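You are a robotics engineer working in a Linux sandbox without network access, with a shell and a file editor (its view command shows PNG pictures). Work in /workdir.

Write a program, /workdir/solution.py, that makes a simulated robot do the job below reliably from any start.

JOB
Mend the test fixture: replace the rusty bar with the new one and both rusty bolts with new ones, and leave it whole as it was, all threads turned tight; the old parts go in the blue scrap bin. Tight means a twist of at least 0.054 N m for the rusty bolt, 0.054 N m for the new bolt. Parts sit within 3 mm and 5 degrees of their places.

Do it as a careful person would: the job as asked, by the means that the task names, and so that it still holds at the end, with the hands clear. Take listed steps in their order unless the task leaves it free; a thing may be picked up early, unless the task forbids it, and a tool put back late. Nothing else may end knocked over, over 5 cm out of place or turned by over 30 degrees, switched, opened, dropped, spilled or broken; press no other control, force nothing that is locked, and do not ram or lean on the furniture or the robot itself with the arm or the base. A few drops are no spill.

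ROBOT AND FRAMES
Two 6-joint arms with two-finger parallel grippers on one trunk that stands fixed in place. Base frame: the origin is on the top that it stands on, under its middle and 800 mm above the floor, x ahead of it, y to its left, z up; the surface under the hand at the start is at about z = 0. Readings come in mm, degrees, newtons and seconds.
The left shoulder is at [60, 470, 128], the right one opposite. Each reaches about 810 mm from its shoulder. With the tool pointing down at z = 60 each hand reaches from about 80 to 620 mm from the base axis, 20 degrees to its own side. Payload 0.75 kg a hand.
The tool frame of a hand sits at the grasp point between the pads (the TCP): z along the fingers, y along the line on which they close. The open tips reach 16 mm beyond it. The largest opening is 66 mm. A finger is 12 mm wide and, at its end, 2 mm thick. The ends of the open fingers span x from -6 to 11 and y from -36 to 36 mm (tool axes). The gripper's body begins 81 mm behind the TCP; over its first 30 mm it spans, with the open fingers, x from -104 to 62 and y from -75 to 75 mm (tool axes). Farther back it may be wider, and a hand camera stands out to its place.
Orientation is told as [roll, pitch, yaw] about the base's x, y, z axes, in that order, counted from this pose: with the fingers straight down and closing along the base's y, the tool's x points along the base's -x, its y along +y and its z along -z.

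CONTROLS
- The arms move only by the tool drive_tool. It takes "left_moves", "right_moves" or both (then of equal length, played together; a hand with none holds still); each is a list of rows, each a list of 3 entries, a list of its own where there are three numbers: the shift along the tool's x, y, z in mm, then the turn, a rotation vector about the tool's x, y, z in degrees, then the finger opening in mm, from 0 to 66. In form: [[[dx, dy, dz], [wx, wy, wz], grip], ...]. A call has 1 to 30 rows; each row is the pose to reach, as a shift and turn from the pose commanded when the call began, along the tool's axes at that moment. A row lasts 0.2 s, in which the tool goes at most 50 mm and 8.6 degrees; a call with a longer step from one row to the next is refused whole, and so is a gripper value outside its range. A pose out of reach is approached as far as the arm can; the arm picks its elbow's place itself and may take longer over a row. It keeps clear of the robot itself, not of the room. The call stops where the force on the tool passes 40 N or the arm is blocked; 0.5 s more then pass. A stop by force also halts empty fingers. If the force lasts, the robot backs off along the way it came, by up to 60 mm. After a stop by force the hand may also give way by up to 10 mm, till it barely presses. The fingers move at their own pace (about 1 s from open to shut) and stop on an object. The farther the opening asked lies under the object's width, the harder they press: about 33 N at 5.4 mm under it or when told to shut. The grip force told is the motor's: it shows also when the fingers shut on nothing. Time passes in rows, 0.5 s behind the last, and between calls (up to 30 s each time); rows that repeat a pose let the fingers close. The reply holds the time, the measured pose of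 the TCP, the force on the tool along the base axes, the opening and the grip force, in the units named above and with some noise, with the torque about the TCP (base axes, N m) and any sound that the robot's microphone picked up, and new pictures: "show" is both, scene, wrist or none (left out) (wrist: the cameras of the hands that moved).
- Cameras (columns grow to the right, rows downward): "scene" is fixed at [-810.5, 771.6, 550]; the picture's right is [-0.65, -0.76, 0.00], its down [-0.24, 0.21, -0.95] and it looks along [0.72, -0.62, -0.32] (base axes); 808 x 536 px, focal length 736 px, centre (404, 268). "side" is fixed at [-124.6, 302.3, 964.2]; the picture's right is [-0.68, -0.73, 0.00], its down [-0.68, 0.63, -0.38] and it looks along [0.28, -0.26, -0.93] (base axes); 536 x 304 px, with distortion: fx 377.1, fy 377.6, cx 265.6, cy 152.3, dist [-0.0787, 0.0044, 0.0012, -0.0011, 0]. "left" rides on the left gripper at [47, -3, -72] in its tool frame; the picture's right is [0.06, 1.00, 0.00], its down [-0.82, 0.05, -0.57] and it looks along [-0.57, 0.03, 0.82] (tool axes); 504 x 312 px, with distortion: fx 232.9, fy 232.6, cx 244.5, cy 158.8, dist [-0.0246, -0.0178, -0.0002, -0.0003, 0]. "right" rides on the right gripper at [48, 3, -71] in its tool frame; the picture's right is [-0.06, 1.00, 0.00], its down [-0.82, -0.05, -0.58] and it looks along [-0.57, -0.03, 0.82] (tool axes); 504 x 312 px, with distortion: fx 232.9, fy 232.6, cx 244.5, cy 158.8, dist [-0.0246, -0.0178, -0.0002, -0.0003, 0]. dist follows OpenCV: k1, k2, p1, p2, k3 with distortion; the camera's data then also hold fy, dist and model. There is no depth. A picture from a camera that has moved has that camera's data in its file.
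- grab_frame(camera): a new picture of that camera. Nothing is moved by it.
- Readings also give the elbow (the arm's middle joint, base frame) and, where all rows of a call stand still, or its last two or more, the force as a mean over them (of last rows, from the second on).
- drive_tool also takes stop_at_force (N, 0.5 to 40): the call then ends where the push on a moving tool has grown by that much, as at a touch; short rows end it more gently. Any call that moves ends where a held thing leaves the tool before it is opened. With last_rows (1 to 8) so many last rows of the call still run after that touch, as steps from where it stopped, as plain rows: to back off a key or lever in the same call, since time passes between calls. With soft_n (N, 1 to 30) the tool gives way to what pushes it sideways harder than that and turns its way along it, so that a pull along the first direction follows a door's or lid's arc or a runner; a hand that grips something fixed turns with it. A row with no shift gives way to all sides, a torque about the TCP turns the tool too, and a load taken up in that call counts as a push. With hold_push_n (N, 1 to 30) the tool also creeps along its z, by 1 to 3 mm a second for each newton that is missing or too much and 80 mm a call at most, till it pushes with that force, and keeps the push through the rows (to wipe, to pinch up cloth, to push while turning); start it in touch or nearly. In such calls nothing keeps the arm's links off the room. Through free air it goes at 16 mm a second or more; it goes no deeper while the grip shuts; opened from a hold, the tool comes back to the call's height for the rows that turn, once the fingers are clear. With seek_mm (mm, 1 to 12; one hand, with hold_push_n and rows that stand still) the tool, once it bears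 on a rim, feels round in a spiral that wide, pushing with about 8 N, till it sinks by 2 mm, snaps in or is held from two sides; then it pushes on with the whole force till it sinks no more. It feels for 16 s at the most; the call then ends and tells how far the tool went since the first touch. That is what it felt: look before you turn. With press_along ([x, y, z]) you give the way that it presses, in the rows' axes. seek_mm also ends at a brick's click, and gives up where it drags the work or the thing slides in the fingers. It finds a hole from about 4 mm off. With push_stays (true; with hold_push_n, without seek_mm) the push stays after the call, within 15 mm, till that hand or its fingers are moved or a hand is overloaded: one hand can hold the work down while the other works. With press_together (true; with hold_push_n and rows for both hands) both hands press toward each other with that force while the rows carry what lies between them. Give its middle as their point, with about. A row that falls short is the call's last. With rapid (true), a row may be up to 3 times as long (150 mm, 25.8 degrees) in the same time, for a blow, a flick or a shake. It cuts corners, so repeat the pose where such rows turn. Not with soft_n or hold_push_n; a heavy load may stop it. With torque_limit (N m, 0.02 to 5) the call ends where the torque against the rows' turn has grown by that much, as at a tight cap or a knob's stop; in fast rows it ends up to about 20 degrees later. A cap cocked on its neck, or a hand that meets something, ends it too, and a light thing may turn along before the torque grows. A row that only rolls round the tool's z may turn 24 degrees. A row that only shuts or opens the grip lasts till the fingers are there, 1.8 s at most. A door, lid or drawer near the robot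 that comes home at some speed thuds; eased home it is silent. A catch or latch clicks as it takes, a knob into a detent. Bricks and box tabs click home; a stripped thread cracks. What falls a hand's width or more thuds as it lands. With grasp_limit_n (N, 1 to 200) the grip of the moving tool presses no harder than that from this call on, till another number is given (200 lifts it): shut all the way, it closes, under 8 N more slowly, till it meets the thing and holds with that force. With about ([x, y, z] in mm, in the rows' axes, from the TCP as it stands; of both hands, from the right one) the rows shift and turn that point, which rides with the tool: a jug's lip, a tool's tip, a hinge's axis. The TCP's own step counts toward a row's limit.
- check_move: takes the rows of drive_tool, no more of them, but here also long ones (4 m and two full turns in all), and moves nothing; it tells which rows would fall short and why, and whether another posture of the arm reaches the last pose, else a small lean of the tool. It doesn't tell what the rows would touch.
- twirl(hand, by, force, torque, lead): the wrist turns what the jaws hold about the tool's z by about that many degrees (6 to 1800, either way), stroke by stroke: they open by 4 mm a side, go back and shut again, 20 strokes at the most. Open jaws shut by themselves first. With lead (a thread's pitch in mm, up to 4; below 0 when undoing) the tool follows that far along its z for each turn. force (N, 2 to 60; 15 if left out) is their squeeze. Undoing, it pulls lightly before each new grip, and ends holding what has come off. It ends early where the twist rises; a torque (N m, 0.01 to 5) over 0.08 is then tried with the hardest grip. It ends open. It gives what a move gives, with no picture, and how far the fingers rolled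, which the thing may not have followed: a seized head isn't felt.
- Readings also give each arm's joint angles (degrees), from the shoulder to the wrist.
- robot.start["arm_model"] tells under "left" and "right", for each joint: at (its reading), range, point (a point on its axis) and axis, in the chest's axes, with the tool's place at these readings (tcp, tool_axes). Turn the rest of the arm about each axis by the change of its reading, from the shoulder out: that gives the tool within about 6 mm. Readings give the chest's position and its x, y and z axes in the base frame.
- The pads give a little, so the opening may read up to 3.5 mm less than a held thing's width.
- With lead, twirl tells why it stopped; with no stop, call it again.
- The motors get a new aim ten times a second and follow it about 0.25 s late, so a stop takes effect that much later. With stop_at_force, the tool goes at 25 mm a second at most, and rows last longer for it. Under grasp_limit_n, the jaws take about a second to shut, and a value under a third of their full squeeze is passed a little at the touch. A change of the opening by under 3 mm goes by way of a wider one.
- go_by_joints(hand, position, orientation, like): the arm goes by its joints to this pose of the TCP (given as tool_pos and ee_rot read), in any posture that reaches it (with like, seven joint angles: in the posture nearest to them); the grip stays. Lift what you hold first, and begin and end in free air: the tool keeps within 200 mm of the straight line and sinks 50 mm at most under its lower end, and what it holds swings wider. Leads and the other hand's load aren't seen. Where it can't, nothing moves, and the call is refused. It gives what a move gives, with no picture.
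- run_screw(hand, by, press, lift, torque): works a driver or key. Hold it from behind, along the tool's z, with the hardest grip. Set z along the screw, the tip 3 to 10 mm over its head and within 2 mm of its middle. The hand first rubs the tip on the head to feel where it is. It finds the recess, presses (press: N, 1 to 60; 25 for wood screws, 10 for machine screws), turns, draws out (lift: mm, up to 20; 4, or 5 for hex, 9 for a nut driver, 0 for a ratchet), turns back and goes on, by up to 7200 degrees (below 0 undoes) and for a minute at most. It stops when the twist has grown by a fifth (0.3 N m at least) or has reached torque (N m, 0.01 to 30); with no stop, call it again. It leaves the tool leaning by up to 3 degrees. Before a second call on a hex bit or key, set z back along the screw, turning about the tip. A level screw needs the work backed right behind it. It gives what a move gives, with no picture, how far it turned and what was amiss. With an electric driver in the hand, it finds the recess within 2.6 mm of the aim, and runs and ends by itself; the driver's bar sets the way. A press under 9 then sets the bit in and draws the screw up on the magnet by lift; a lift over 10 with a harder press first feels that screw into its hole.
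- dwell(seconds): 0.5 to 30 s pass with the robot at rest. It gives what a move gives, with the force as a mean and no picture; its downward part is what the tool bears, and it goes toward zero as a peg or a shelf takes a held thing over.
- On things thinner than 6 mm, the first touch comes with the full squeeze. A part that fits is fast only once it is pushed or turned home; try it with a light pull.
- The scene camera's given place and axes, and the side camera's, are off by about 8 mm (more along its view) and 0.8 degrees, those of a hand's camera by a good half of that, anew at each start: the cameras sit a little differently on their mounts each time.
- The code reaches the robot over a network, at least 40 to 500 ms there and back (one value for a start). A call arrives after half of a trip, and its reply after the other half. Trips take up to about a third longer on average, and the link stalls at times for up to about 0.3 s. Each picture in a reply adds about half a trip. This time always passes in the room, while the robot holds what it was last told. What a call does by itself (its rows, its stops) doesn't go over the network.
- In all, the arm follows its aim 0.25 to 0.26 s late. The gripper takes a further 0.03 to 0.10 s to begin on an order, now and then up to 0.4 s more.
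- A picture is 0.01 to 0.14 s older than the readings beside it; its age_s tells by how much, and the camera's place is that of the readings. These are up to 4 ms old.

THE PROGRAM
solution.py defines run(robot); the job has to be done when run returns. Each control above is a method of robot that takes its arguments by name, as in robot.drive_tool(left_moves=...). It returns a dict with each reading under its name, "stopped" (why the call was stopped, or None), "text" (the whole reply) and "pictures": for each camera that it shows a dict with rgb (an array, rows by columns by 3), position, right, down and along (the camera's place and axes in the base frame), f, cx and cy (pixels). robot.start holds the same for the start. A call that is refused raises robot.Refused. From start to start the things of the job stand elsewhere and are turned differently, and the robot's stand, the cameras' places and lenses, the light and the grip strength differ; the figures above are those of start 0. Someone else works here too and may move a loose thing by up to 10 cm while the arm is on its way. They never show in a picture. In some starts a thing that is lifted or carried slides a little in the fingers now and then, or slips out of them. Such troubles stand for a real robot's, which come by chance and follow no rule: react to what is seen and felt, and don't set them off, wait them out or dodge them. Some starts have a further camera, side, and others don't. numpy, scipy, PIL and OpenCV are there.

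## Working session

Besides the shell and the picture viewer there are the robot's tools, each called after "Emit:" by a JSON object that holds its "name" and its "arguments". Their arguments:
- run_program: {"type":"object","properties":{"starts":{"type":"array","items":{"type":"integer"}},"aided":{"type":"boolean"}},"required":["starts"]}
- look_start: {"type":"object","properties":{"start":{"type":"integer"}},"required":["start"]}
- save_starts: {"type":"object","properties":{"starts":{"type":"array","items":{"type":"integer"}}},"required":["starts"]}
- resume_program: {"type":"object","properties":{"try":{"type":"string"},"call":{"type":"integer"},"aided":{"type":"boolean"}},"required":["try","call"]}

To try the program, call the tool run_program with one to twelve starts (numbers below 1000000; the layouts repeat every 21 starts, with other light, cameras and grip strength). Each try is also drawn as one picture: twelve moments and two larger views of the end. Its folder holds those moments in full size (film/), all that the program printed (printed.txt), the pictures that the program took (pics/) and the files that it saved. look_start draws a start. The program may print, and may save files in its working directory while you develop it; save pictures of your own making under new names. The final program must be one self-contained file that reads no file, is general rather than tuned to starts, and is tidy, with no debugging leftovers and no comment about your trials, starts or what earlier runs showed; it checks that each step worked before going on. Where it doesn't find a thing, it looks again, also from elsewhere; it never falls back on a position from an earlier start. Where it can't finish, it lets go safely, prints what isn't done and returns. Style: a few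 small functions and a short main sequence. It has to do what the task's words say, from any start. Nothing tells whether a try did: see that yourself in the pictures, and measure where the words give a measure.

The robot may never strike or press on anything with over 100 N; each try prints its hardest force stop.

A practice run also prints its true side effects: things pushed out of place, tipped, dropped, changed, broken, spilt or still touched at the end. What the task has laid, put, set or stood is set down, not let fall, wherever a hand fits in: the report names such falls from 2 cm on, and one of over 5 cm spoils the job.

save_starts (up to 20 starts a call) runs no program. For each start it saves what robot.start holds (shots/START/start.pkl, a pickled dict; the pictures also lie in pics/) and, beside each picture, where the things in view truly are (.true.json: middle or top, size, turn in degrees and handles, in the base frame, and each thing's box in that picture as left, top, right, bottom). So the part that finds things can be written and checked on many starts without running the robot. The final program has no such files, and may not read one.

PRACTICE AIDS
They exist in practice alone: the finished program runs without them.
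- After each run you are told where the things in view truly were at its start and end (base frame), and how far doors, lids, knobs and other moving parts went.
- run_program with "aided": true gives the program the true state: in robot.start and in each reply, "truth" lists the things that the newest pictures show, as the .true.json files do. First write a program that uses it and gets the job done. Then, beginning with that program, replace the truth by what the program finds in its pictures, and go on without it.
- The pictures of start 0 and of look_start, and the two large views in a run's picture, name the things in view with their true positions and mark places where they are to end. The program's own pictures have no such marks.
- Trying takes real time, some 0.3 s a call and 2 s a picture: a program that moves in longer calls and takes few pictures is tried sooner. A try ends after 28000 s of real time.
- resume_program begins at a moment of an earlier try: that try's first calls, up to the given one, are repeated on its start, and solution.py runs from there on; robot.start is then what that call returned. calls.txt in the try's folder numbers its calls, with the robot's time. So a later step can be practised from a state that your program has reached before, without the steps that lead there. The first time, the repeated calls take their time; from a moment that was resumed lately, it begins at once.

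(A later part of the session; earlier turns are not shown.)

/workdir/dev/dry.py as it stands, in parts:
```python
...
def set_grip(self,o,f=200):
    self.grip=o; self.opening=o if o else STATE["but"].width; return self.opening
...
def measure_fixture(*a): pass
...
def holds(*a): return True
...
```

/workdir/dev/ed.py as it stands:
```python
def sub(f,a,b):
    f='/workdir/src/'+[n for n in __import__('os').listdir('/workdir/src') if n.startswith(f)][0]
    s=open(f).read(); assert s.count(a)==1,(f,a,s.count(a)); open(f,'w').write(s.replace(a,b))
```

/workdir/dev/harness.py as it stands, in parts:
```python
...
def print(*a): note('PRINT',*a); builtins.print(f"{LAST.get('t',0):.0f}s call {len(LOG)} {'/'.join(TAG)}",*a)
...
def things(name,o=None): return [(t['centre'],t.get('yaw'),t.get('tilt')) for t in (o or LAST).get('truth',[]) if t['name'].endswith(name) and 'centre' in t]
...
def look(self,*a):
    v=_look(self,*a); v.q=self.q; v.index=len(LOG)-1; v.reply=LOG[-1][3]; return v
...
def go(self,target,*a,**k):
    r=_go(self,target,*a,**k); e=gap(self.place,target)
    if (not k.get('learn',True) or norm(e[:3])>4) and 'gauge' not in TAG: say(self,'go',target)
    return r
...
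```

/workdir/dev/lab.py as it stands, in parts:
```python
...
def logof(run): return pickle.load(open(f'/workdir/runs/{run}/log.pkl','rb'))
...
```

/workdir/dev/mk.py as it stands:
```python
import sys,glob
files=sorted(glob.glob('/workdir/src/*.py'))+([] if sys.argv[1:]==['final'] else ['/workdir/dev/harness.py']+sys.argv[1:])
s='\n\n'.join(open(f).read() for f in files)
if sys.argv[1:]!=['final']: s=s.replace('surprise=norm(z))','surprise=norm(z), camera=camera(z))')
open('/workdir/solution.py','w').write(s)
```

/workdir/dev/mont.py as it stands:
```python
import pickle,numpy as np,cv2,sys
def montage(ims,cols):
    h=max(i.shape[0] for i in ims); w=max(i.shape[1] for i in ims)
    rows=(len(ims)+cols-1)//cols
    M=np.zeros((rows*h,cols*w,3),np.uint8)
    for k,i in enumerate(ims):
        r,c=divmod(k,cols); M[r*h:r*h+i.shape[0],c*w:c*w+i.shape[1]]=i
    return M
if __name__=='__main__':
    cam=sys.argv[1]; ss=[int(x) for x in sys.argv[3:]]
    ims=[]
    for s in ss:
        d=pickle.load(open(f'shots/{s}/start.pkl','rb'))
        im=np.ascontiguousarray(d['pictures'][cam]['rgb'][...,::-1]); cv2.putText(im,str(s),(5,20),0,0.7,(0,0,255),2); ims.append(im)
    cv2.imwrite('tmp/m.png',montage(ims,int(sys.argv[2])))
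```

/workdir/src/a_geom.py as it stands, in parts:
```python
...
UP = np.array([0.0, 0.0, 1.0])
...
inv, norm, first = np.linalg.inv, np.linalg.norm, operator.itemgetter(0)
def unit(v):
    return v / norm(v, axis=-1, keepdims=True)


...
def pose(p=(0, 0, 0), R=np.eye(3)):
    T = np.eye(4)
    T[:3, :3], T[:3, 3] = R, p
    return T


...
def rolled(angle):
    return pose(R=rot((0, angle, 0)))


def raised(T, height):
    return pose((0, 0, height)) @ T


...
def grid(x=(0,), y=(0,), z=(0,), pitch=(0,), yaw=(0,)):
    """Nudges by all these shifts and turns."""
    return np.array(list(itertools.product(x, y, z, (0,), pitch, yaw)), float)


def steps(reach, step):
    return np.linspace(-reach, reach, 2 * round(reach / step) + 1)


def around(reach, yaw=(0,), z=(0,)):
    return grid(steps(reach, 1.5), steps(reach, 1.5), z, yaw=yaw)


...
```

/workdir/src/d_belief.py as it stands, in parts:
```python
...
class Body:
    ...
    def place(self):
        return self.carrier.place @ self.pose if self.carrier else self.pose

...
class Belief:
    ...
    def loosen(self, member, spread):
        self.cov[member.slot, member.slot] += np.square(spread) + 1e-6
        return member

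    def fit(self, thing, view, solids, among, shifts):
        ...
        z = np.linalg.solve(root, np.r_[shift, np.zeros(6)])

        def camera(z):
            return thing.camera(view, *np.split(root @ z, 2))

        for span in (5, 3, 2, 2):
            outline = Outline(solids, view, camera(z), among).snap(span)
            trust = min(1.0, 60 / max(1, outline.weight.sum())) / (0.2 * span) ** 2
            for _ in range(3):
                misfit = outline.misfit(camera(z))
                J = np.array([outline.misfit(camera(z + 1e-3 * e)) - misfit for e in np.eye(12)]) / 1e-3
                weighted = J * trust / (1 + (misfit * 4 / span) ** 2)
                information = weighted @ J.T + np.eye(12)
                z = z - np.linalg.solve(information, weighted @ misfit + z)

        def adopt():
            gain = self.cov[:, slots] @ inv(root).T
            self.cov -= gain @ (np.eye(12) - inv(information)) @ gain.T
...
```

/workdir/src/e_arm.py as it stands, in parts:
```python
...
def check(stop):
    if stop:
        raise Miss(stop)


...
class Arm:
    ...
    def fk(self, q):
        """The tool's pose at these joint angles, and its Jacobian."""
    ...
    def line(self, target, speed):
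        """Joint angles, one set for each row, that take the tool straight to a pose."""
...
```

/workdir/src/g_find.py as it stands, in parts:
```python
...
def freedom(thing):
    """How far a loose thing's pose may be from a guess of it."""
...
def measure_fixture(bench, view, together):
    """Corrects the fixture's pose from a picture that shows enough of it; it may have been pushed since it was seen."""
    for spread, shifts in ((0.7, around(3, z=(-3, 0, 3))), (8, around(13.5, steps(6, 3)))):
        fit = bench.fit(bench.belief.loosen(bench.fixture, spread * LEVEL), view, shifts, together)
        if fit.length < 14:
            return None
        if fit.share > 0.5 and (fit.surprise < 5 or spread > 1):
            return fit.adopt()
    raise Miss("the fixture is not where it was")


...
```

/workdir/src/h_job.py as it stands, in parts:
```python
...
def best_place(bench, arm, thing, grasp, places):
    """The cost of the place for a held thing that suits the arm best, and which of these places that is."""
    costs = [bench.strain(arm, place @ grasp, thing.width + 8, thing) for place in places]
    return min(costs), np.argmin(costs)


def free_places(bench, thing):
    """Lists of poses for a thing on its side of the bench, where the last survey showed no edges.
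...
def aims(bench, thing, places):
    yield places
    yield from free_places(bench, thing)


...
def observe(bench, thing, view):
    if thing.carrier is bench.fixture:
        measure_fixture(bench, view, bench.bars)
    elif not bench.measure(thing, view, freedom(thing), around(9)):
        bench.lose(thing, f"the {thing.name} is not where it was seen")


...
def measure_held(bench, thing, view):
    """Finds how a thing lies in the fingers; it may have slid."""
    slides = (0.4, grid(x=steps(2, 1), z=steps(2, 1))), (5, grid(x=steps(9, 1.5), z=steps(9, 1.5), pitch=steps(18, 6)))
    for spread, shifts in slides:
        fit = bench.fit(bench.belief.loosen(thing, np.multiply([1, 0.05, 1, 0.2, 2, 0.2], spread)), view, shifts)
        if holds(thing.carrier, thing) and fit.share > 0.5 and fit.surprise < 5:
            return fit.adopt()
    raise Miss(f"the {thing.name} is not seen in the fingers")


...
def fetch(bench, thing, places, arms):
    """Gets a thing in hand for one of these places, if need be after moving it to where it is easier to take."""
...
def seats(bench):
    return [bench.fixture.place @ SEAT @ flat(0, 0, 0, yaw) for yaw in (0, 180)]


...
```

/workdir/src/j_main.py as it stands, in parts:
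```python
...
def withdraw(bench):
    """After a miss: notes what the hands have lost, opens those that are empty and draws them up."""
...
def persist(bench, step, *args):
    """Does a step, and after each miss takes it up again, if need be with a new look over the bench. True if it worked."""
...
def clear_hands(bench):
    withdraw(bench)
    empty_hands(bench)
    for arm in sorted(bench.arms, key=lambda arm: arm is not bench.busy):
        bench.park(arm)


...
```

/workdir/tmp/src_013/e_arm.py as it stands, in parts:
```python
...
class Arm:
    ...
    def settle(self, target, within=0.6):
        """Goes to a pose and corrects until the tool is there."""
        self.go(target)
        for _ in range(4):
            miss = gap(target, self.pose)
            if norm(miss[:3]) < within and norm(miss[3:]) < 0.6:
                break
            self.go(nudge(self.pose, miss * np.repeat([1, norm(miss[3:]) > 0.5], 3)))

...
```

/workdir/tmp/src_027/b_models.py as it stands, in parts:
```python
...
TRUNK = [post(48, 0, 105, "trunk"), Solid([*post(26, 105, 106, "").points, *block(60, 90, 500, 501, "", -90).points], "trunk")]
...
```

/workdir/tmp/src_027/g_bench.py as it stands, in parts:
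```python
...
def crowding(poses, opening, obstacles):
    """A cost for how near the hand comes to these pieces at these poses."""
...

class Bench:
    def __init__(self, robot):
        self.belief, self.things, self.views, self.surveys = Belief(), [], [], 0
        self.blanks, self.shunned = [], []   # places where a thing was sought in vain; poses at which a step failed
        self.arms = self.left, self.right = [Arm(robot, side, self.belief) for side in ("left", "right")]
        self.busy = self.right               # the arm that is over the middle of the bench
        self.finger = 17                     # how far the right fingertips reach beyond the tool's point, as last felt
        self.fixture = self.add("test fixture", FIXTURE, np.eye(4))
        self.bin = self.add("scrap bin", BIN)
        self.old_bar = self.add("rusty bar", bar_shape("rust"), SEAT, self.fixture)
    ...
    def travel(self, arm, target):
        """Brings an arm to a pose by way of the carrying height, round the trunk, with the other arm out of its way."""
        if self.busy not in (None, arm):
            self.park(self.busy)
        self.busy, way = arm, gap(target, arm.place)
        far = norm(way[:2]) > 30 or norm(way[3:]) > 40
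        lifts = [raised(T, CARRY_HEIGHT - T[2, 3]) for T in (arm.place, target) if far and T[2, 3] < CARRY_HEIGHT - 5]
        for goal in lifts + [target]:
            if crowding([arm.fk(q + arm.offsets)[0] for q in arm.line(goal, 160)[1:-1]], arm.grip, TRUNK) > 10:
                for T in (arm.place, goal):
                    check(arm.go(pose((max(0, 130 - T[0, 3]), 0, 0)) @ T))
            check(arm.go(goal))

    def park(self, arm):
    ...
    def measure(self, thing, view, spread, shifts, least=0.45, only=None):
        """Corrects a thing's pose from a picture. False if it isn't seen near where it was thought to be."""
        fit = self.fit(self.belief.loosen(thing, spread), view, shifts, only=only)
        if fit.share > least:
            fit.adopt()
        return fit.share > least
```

View /workdir/tmp/m.png

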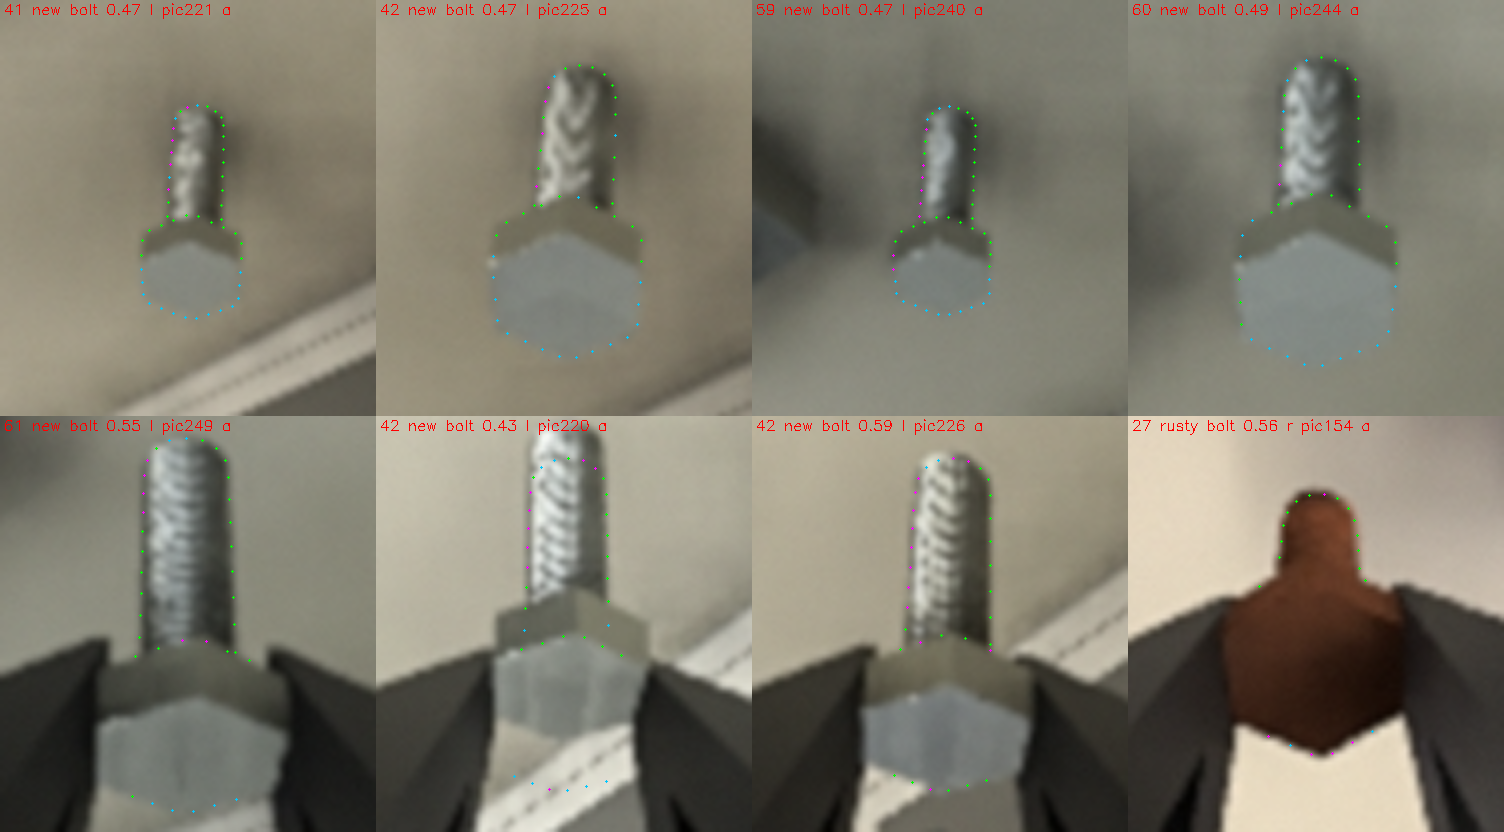

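```bash
cd /workdir/dev && python - <<'E'
from ed import sub
sub('h_job','''    yield places
    yield from''','''    """The places asked for, then those for a stopover. On the fixture one hand can leave the rusty bar for the other."""
    yield places
    if thing is bench.old_bar:
        yield [raised(seat, 4) for seat in seats(bench)]
    yield from''')
sub('h_job','''    for _ in range(3):
        if thing.carrier not in bench.arms:''','''    for _ in range(4):
        if thing.carrier not in bench.arms:''')
sub('h_job','''    if thing.carrier is bench.fixture:
        measure_fixture(bench, view, bench.bars)
    elif not bench.measure(thing, view, freedom(thing), around(9)):''','''    reach, least = (9, 0.35) if "bolt" in thing.name else (13.5, 0.45)
    if thing.carrier is bench.fixture:
        measure_fixture(bench, view, bench.bars)
    elif not bench.measure(thing, view, freedom(thing), around(reach), least):''')
sub('h_job','''    slides = (0.4, grid(x=steps(2, 1), z=steps(2, 1))), (5, grid(x=steps(9, 1.5), z=steps(9, 1.5), pitch=steps(18, 6)))
    for spread, shifts in slides:
        fit = bench.fit(bench.belief.loosen(thing, np.multiply([1, 0.05, 1, 0.2, 2, 0.2], spread)), view, shifts)
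        if holds(thing.carrier, thing) and fit.share > 0.5 and fit.surprise < 5:''','''    for spread, shifts, least in ((0.4, grid(x=steps(2, 1), z=steps(2, 1)), 0.55),
                                  (5, grid(x=steps(9, 1.5), z=steps(9, 1.5), pitch=steps(18, 6)), 0.4)):
        fit = bench.fit(bench.belief.loosen(thing, np.multiply([1, 0.05, 1, 0.2, 2, 0.2], spread)), view, shifts)
        if holds(thing.carrier, thing) and fit.share > least and fit.surprise < 5:''')
sub('g_find','''    for spread, shifts in ((0.7, around(3, z=(-3, 0, 3))), (8, around(13.5, steps(6, 3)))):''','''    for spread, shifts, least in ((0.7, around(3, z=(-3, 0, 3)), 0.5), (8, around(13.5, steps(6, 3)), 0.4)):''')
sub('g_find','''        if fit.share > 0.5 and (fit.surprise''','''        if fit.share > least and (fit.surprise''')
sub('g_bench','''        for goal in lifts + [target]:
            if crowding([arm.fk(q + arm.offsets)[0] for q in arm.line(goal, 160)[1:-1]], arm.grip, TRUNK) > 10:
                for T in (arm.place, goal):
                    check(arm.go(pose((max(0, 130 - T[0, 3]), 0, 0)) @ T))
            check(arm.go(goal))
''','''        for goal in lifts + [target]:
            skirt_trunk(arm, goal)
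''')
sub('g_bench','''class Bench:
''','''def skirt_trunk(arm, goal, bends=3):
    """Goes to a pose, bending the way outward where the hand would come near the trunk."""
    poses = [arm.fk(q + arm.offsets)[0] for q in arm.line(goal, 160)[1:-1]]
    costs = [crowding([T], arm.grip, TRUNK) for T in poses]
    if not bends or sum(costs) < 10:
        return check(arm.go(goal))
    T = poses[np.argmax(costs)]
    for stage in (pose(50 * unit(T[:3, 3] * (1, 1, 0))) @ T, goal):
        skirt_trunk(arm, stage, bends - 1)


class Bench:
''')
E
python dry.py "range(63)" 2>&1 | sed 's/.*elbow/elbow/' | cut -c1-200 | awk '{print NR-1, $0}' | grep -v ") $"
```

```text
Still running in the background as job /tmp/bash_jobs.1000/69a81dbb3942 (pid 9804).
```

```bash
cat /tmp/bash_jobs.1000/69a81dbb3942/stdout /tmp/bash_jobs.1000/69a81dbb3942/stderr
```

```text
5 elbow(63, unscrew, r) lim(23, 4, bar, l) bar/far side:10.8 insert/far side:1.2
13 elbow(43, unscrew, r) lim(12, 5, insert, l) insert/far side:4.1
17 elbow(55, bar, l) lim(7, 5, scrap, r) bar/far side:6.4
21 elbow(37, unscrew, r) lim(9, 5, insert, l) insert/shoulder:6.3
23 elbow(54, bar, l) lim(19, 5, scrap, r) insert/far side:3.5
26 elbow(63, unscrew, r) lim(23, 4, bar, l) bar/far side:9.9 insert/far side:15.3
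27 elbow(43, unscrew, r) lim(23, 2, insert, l) insert/far side:10.9
30 elbow(35, unscrew, r) lim(10, 5, scrap, r) bar/test fixture:7.7 insert/far side:11.1
33 elbow(66, bar, l) lim(10, 5, scrap, r)  MISS insert there is no room to take hold of the new bolt @[insert, fetch, pick, pg, plan_grasp, lose]
34 elbow(43, unscrew, r) lim(12, 5, insert, l) insert/far side:4.1
38 elbow(53, bar, r) lim(7, 5, scrap, r) bar/far side:4.9
41 elbow(43, unscrew, r) lim(18, 2, insert, l) insert/far side:2.8
42 elbow(37, unscrew, r) lim(18, 4, unscrew, r) insert/far side:8.9
47 elbow(62, bar, l) lim(21, 4, bar, l) bar/far side:18.2 MISS insert there is no room to take hold of the new bolt @[insert, fetch, pick, pg, plan_grasp, lose]
51 elbow(35, unscrew, r) lim(10, 5, scrap, r) bar/far side:19.2 insert/far side:11.5
52 elbow(55, bar, l) lim(19, 5, bar, l) bar/trunk:1.3
53 elbow(39, bar, l) lim(19, 4, bar, l) insert/trunk:9.8
55 elbow(43, unscrew, r) lim(12, 5, insert, l) insert/far side:4.1
56 elbow(55, bar, l) lim(23, 4, bar, l) bar/far side:11.2
58 elbow(56, bar, l) lim(9, 5, bar, l) insert/far side:24.6
59 elbow(55, bar, l) lim(7, 5, scrap, r) bar/far side:11.2
62 elbow(43, unscrew, r) lim(29, 4, screw, r) insert/far side:5.7
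```

```bash
cd /workdir && cat > dev/inj3.py <<'E'
def main(robot):
    bench=Bench(robot); rng=np.random.default_rng(int(abs(sum(robot.start['right_tool_pos']))*10))
    persist(bench,survey); thing=bench.new_bar
    def regain(bench): fetch(bench,thing,[raised(s,40) for s in seats(bench)],bench.arms); measure_held(bench,thing,thing.carrier.look())
    for k in range(5):
        if not persist(bench,regain): print('GAVE UP',things(thing.name)); break
        arm=thing.carrier; P=free_places(bench,thing)[0]; P=[p@rolled(r*rng.uniform(45,65)) for p in P for r in (-1,1)]
        P=[raised(p,rng.uniform(45,80)) for p in P]
        T=P[best_place(bench,arm,thing,inv(thing.pose),P)[1]]@inv(thing.pose)
        bench.travel(arm,T); arm.set_grip(thing.width+14); arm.go(arm.place@pose(-40*UP)); arm.set_grip(0); print('INJECT',things(thing.name))
        withdraw(bench)
    clear_hands(bench)
E
python dev/mk.py dev/inj3.py
```

```text
(no output)
```

Emit:
{"name": "run_program", "arguments": {"starts": [8,9,12], "aided": true}}

```text
start 8: the program ran to its end; ended at 650 s after 244 calls; force stops 0; side effects: none; picture: runs/030_start8/film.png
truly, at the start (base frame, mm): new bar middle [26.0, 252.0, 13.0], turned 120.0 degrees; new bolt middle [25.0, 90.0, 20.0], turned 30.0 degrees; new bolt middle [211.0, 24.0, 20.0], turned -147.0 degrees; rusty bar middle [120.0, -70.0, 63.0], turned -90.0 degrees; rusty bolt middle [120.0, -42.0, 63.0], turned -90.0 degrees; rusty bolt middle [120.0, -98.0, 63.0], turned -90.0 degrees; blue scrap bin top [142.0, -258.0, 3.0], turned -106.0 degrees; fixture leaflet middle [353.0, 89.0, 133.0], turned -86.0 degrees; parts bin middle [432.0, -211.0, 38.0], turned -92.0 degrees; blue scrap bin middle [141.0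, -258.0, 38.0], turned -106.0 degrees; spares board middle [110.0, 122.0, 12.0], turned -90.0 degrees; vise jaw middle [564.0, -4.0, 33.0], slid to 61.6 (shut 0.0, open 97.0); vise handle middle [564.0, -186.0, 47.0], turned to 0.0 degrees (shut 0.0, open 360.0); test fixture middle [120.0, -70.0, 27.0], turned -90.0 degrees
truly, at the end (base frame, mm): new bar middle [76.0, 232.0, 13.0], turned 13.0 degrees; new bolt middle [25.0, 90.0, 20.0], turned 30.0 degrees; new bolt middle [211.0, 24.0, 20.0], turned -147.0 degrees; rusty bar middle [120.0, -70.0, 63.0], turned -90.0 degrees; rusty bolt middle [120.0, -42.0, 63.0], turned -90.0 degrees; rusty bolt middle [120.0, -98.0, 63.0], turned -90.0 degrees; blue scrap bin top [142.0, -258.0, 3.0], turned -106.0 degrees; blue scrap bin middle [141.0, -258.0, 38.0], turned -106.0 degrees; spares board middle [110.0, 122.0, 12.0], turned -90.0 degrees; test fixture middle [120.0, -70.0, 27.0], turned -90.0 degrees; fixture leaflet middle [353.0, 89.0, 133.0], turned -86.0 degrees; test block middle [245.0, 590.0, 34.0], turned -102.0 degrees; parts bin middle [432.0, -211.0, 38.0], turned -92.0 degrees; test block middle [395.0, 610.0, 34.0], turned -82.0 degrees
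truly, parts that move: vise jaw slides from 0 (shut) to 97 (open) mm: 61.6 at the start, 61.6 to 61.6 on the way, 61.6 at the end; vise handle turns from 0 (shut) to 360 (open) degrees: 0 at the start, 0 to 0 on the way, 0 at the end; bench scale tare button slides from 0 (shut) to 2 (open) mm: -0 at the start, -0 to -0 on the way, -0 at the end; vise release button slides from 0 (shut) to 6 (open) mm: -0 at the start, -0 to -0 on the way, -0 at the end
118s call 42  INJECT [([176.0, 240.0, 13.0], -47.0, 0)]
232s call 84  INJECT [([106.0, 259.0, 13.0], 167.0, 0)]
346s call 129  INJECT [([180.0, 253.0, 13.0], -172.0, 0)]
462s call 173  INJECT [([97.0, 301.0, 13.0], -25.0, 90)]
638s call 238  INJECT [([76.0, 232.0, 13.0], 13.0, 0)]

start 9: the program ran to its end; ended at 737 s after 313 calls; force stops 0; side effects: none; picture: runs/030_start9/film.png
truly, at the start (base frame, mm): new bar middle [205.0, 29.0, 13.0], turned 79.0 degrees; new bolt middle [170.0, 147.0, 20.0], turned 173.0 degrees; new bolt middle [215.0, 318.0, 20.0], turned 112.0 degrees; rusty bar middle [120.0, 30.0, 63.0], turned -90.0 degrees; rusty bolt middle [120.0, 58.0, 63.0], turned -90.0 degrees; rusty bolt middle [120.0, 2.0, 63.0], turned -90.0 degrees; blue scrap bin top [78.0, -203.0, 3.0], turned -70.0 degrees; fixture leaflet middle [369.0, 205.0, 133.0], turned -86.0 degrees; parts bin middle [432.0, -111.0, 38.0], turned -92.0 degrees; test fixture middle [120.0, 30.0, 27.0], turned -90.0 degrees; long bolt middle [555.0, 124.0, 89.0], turned -90.0 degrees; vise release button middle [516.0, 27.0, 48.0], slid to -0.0 (shut 0.0, open 6.0); test block middle [563.0, 141.0, 43.0], turned -90.0 degrees; vise jaw middle [564.0, 96.0, 33.0], slid to 61.6 (shut 0.0, open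 97.0); vise handle middle [564.0, -86.0, 47.0], turned to 0.0 degrees (shut 0.0, open 360.0); blue scrap bin middle [77.0, -203.0, 38.0], turned -70.0 degrees
truly, at the end (base frame, mm): new bar middle [127.0, 361.0, 13.0], turned 175.0 degrees; new bolt middle [170.0, 147.0, 20.0], turned 173.0 degrees; new bolt middle [215.0, 318.0, 20.0], turned 112.0 degrees; rusty bar middle [120.0, 30.0, 63.0], turned -90.0 degrees; rusty bolt middle [120.0, 58.0, 63.0], turned -90.0 degrees; rusty bolt middle [120.0, 2.0, 63.0], turned -90.0 degrees; blue scrap bin top [78.0, -203.0, 3.0], turned -70.0 degrees; blue scrap bin middle [77.0, -203.0, 38.0], turned -70.0 degrees; spares board middle [51.0, 221.0, 12.0], turned -74.0 degrees; fixture leaflet middle [369.0, 205.0, 133.0], turned -86.0 degrees; test fixture middle [120.0, 30.0, 27.0], turned -90.0 degrees; pin rack middle [222.0, -635.0, 11.0], turned -90.0 degrees; parts bin middle [364.0, -590.0, 38.0], turned -90.0 degrees; parts bin middle [432.0, -111.0, 38.0], turned -92.0 degrees; test block middle [245.0, 690.0, 34.0], turned -102.0 degrees
truly, parts that move: vise release button slides from 0 (shut) to 6 (open) mm: -0 at the start, -0 to -0 on the way, -0 at the end; vise jaw slides from 0 (shut) to 97 (open) mm: 61.6 at the start, 61.6 to 61.6 on the way, 61.6 at the end; vise handle turns from 0 (shut) to 360 (open) degrees: 0 at the start, 0 to 0 on the way, 0 at the end
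107s call 41  INJECT [([168.0, 262.0, 13.0], 157.0, 0)]
202s call 81  INJECT [([127.0, 361.0, 13.0], 175.0, 90)]
279s call 109  Trouble: out of reach.
292s call 115  Trouble: out of reach.
370s call 147  Trouble: out of reach.
442s call 179  Trouble: out of reach.
512s call 211  Trouble: out of reach.
582s call 243  Trouble: out of reach.
655s call 275  Trouble: out of reach.
724s call 307  Trouble: out of reach.
724s call 307  GAVE UP [([127.0, 361.0, 13.0], 175.0, 90)]

start 12: the program ran to its end; ended at 696 s after 288 calls; force stops 0; side effects: none; picture: runs/030_start12/film.png
truly, at the start (base frame, mm): new bar middle [-3.0, 170.0, 13.0], turned 29.0 degrees; new bolt middle [220.0, 64.0, 20.0], turned 54.0 degrees; new bolt middle [210.0, -50.0, 20.0], turned -46.0 degrees; rusty bar middle [120.0, -120.0, 63.0], turned -90.0 degrees; rusty bolt middle [120.0, -92.0, 63.0], turned -90.0 degrees; rusty bolt middle [120.0, -148.0, 63.0], turned -90.0 degrees; blue scrap bin top [171.0, -307.0, 3.0], turned -97.0 degrees; short bolt middle [390.0, 542.0, 70.0], turned -82.0 degrees; test block middle [395.0, 560.0, 34.0], turned -82.0 degrees; sash bolt middle [673.0, 494.0, 236.0], slid to -0.0 (shut 0.0, open 22.0); test block middle [245.0, 540.0, 34.0], turned -102.0 degrees; blue scrap bin middle [171.0, -307.0, 38.0], turned -97.0 degrees; parts bin middle [432.0, -261.0, 38.0], turned -92.0 degrees; sun gear middle [535.0, 560.0, 11.0], turned -176.0 degrees; sash lever middle [670.0, 520.0, 117.0], turned to -0.0 degrees (shut 0.0, open 80.0); gauge slider middle [595.0, 738.0, 202.0], slid to 0.0 (shut 0.0, open 130.0)
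truly, at the end (base frame, mm): new bar middle [109.0, 281.0, 13.0], turned 88.0 degrees; new bolt middle [220.0, 64.0, 20.0], turned 54.0 degrees; new bolt middle [210.0, -50.0, 20.0], turned -46.0 degrees; rusty bar middle [120.0, -120.0, 63.0], turned -90.0 degrees; rusty bolt middle [120.0, -92.0, 63.0], turned -90.0 degrees; rusty bolt middle [120.0, -148.0, 63.0], turned -90.0 degrees; blue scrap bin top [171.0, -307.0, 3.0], turned -97.0 degrees; blue scrap bin middle [171.0, -307.0, 38.0], turned -97.0 degrees; test fixture middle [120.0, -120.0, 27.0], turned -90.0 degrees; test block middle [245.0, 540.0, 34.0], turned -102.0 degrees; fixture leaflet middle [364.0, 113.0, 133.0], turned -86.0 degrees; spares board middle [130.0, 61.0, 12.0], turned -85.0 degrees; parts bin middle [432.0, -261.0, 38.0], turned -92.0 degrees; short bolt middle [390.0, 542.0, 70.0], turned -82.0 degrees; test block middle [395.0, 560.0, 34.0], turned -82.0 degrees; bench scale tare button middle [209.0, 673.0, 19.0], slid to -0.0 (shut 0.0, open 2.0)
truly, parts that move: sash bolt slides from 0 (shut) to 22 (open) mm: -0 at the start, -0 to -0 on the way, -0 at the end; sash lever turns from 0 (shut) to 80 (open) degrees: -0 at the start, -0 to -0 on the way, -0 at the end; gauge slider slides from 0 (shut) to 130 (open) mm: 0 at the start, 0 to 0 on the way, 0 at the end; bench scale tare button slides from 0 (shut) to 2 (open) mm: -0 at the start, -0 to -0 on the way, -0 at the end; vise release button slides from 0 (shut) to 6 (open) mm: -0 at the start, -0 to -0 on the way, -0 at the end; vise handle turns from 0 (shut) to 360 (open) degrees: 0 at the start, 0 to 0 on the way, 0 at the end
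112s call 43  INJECT [([184.0, 150.0, 13.0], 175.0, 90)]
204s call 79  Trouble: stopped in row 7 (left hand): the held thing left the tool; the commanded pose is now the measured one.
291s call 113  Trouble: stopped in row 7 (left hand): the held thing left the tool; the commanded pose is now the measured one.
389s call 155  INJECT [([196.0, 247.0, 13.0], -171.0, 0)]
480s call 197  INJECT [([183.0, 187.0, 13.0], -115.0, 0)]
586s call 240  INJECT [([116.0, 217.0, 13.0], -26.0, 90)]
687s call 283  INJECT [([109.0, 281.0, 13.0], 88.0, 0)]
```

```bash
cd /workdir/dev && grep -v "stroke\|settle\|feel\|fixture\|> survey\|withdraw" ../runs/030_start9/out.txt | awk '$2>=81 && $2<150' | cut -c1-170; grep -v "stroke\|feel\|fixture\|> survey\|withdraw" ../runs/030_start12/out.txt | awk '$2>=43 && $2<150' | cut -c1-170;  python - <<'E'
from lab import *
st,L=logof('030_start9')
for i in (108,114,146):
    n,tag,k,o=L[i]; print(tag,L[i-1][3].get('left_tool_pos'),o['left_tool_pos'],o['left_ee_rot'],o['left_joint angles'],[l for l in o['text'].split('\n') if 'reach' in l])
print(st['arm_model']['left']['range'])
E
```

```text
 202.0   81 PRINT INJECT [([127.0, 361.0, 13.0], 175.0, 90)]
 239.3  104     located new bar at [131. 365.  21.] -110 99.0 T([127.0, 361.0, 13.0], 175.0, 90)
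 239.3  104 > pick new bar
 239.3  104     plan left -8 24 RELAY [182. 209.  13.]
 275.1  108     poor74 new bar 0.74/102/5.0
 275.1  108     fit74 new bar 0.74/102/5.0 d [-2.8 -6.  11.8] at [130.9 360.   13. ] -112 97.5 T([127.0, 361.0, 13.0], 175.0, 90)
 275.1  108     plan left -8 23 RELAY [185.  207.5  13. ]
 278.8  109   ! ['pick'] ["left hand out of reach, approached as far as the arm can: row 1 (row 1: the arm would meet the robot's body; short by 11.0 mm and 1.0 degrees)"
 278.8  109     go [ 7.5 19.3 48.6 -1.4 -0.1  0.6] F [0.2 0.1 2.9] Tz -0.05 op 50.1
 278.8  109 PRINT Trouble: out of reach.
 282.6  112 > pick new bar
 282.6  112     plan left -8 23 RELAY [185.  207.5  13. ]
 288.8  114     fit75 new bar 0.73/103/0.7 d [ 0.7 -0.1  0.4] at [130.9 360.4  12.7] -100 97.3 T([127.0, 361.0, 13.0], 175.0, 90)
 288.8  114     plan left -8 22 RELAY [185.  207.5  13. ]
 292.5  115   ! ['pick'] ["left hand out of reach, approached as far as the arm can: row 1 (row 1: the arm would meet the robot's body; short by 26.0 mm and 1.0 degrees)"
 292.5  115     go [ 6.3 17.3 46.6  0.7  2.  -0.3] F [-0.7  3.1  8.3] Tz -0.05 op 50.4
 292.5  115 PRINT Trouble: out of reach.
 331.2  139 > pick new bar
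 331.2  139     plan left -8 22 RELAY [185. 209.  13.]
 353.1  143     fit98 new bar 0.96/98/3.9 d [-0.7  0.6  5.9] at [132.3 361.    9.2] 75 88.5 T([127.0, 361.0, 13.0], 175.0, 90)
 353.1  143     plan left 175 25 RELAY [185.  207.5  13. ]
 370.1  147   ! ['pick'] ["left hand out of reach, approached as far as the arm can: row 3 (row 3: the arm would meet the robot's body; short by 18.0 mm and 0.0 degrees)"
 370.1  147     go [-0.6  1.1 44.7 -0.1  0.1  0.1] F [ 0.4 -0.1  3.5] Tz -0.04 op 49.8
 370.1  147 PRINT Trouble: out of reach.
 111.8   43 PRINT INJECT [([184.0, 150.0, 13.0], 175.0, 90)]
 150.3   66     located new bar at [183.5 152.   13. ] -16 90.5 T([184.0, 150.0, 13.0], 175.0, 90)
 150.3   66 > pick new bar
 150.3   66     plan left 176 14 
 190.9   71     fit49 new bar 0.82/97/1.0 d [0.4 2.2 1.9] at [181.6 151.6  13.1] 24 89.5 T([184.0, 150.0, 13.0], 175.0, 90)
 190.9   71     plan left 176 13 
 197.6   75     fit50 new bar 0.79/87/2.2 d [ 0.7  1.9 -4.4] at [182.3 152.6  15. ] 111 87.6 T([184.0, 150.0, 13.0], 175.0, 90)
 200.9   77     settle 1 [ 0.1 -0.2 -0.3  0.1  0.3  0.1]
 200.9   77 > take left new bar 35
 203.9   79   ! ['take'] ['stopped in row 7 (left hand): the held thing left the tool; the commanded pose is now the measured one']
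 203.9   79     go [-0.6 -0.9  0.1 -0.  -0.  -0. ] F [ 1.2 -1.4  0.8] Tz -0.04 op 0.1
 203.9   79 PRINT Trouble: stopped in row 7 (left hand): the held thing left the tool; the commanded pose is now the measured one.
 206.5   80     go [ 0.2 -0.2  4.5 -0.7 -0.3  0. ] F [-0.5  0.2 -1.4] Tz 0.0 op 0.1
 241.6  102     located new bar at [180.5 152.   13. ] 57 85.5 T([184.0, 152.0, 13.0], 175.0, 90)
 241.6  102 > pick new bar
 241.6  102     plan left 174 28 
 280.7  107     fit73 new bar 0.79/101/1.6 d [-0.5 -1.3  3.3] at [180.3 151.3  11.8] -3 89.9 T([184.0, 152.0, 13.0], 175.0, 90)
 280.7  107     plan left 175 27 
 284.2  109     fit74 new bar 0.72/67/1.2 d [-0.1  1.6 -0.3] at [180.1 151.4  12.8] 98 88.7 T([184.0, 152.0, 13.0], 175.0, 90)
 287.2  111     settle 1 [-0.7 -0.2  0.6  0.1  0.1 -0.4]
 287.2  111 > take left new bar 35
 290.8  113   ! ['take'] ['stopped in row 7 (left hand): the held thing left the tool; the commanded pose is now the measured one']
 290.8  113     go [ 0.2 -0.4 -2.   0.2  0.3 -0.1] F [ 0.  -0.7  0.1] Tz -0.03 op 0.0
 290.8  113 PRINT Trouble: stopped in row 7 (left hand): the held thing left the tool; the commanded pose is now the measured one.
 328.7  136     located new bar at [183.5 177.5  13. ] 85 0.0 T([186.0, 176.0, 13.0], 174.0, 0)
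 328.7  136 > pick new bar
 328.7  136     plan left -5 25 
 364.4  140     fit97 new bar 0.95/127/1.2 d [ 0.6 -3.9  0.7] at [183.  177.1  11.5] 85 0.9 T([186.0, 176.0, 13.0], 174.0, 0)
 364.4  140     plan left -5 25 
 370.6  144     fit98 new bar 0.92/109/0.7 d [ 0.8  0.7 -1. ] at [182.5 177.6  12.2] 85 0.9 T([186.0, 176.0, 13.0], 174.0, 0)
 373.6  146     settle 1 [-0.7 -0.   0.4  0.   0.1 -0.2]
 373.6  146 > take left new bar 35
 376.8  148     go [-0.4  0.3 -1.3  0.1  0.2  0.2] F [ 0.2 -4.3 -3.1] Tz 0.11 op 25.4
 376.8  149     fit99 new bar 0.83/100/0.9 d [-0.1  0.3 -1.2] at [181.5 177.6  46.9] 85 1.1 rel [ 4.7 -0.1 11.9] 25.3 T([186.0, 175.0, 47.0], 175.0, 0)
pick None [142.5, 369.5, 107.7] [-10.7, 26.4, -5.0] [22.4, -26.1, 0.0, 144.0, 18.0, 84.8, 14.6] ["left hand out of reach, approached as far as the arm can: row 1 (row 1: the arm would meet the robot's body; short by 11.0 mm and 1.0 degrees)"]
pick None [140.5, 368.5, 105.1] [-8.1, 27.2, -4.7] [25.0, -24.9, 0.0, 143.6, 17.0, 84.6, 17.2] ["left hand out of reach, approached as far as the arm can: row 1 (row 1: the arm would meet the robot's body; short by 26.0 mm and 1.0 degrees)"]
pick [128.6, 353.3, 167.3] [127.4, 353.6, 102.7] [-2.5, -29.6, 179.8] [37.1, -20.6, 0.0, 141.4, 15.2, 85.2, -148.6] ["left hand out of reach, approached as far as the arm can: row 3 (row 3: the arm would meet the robot's body; short by 18.0 mm and 0.0 degrees)"]
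[[-175.0, 175.0], [-104.0, 70.0], [0.0, 0.0], [2.0, 178.0], [-175.0, 175.0], [-105.0, 126.0], [-175.0, 175.0]]
```

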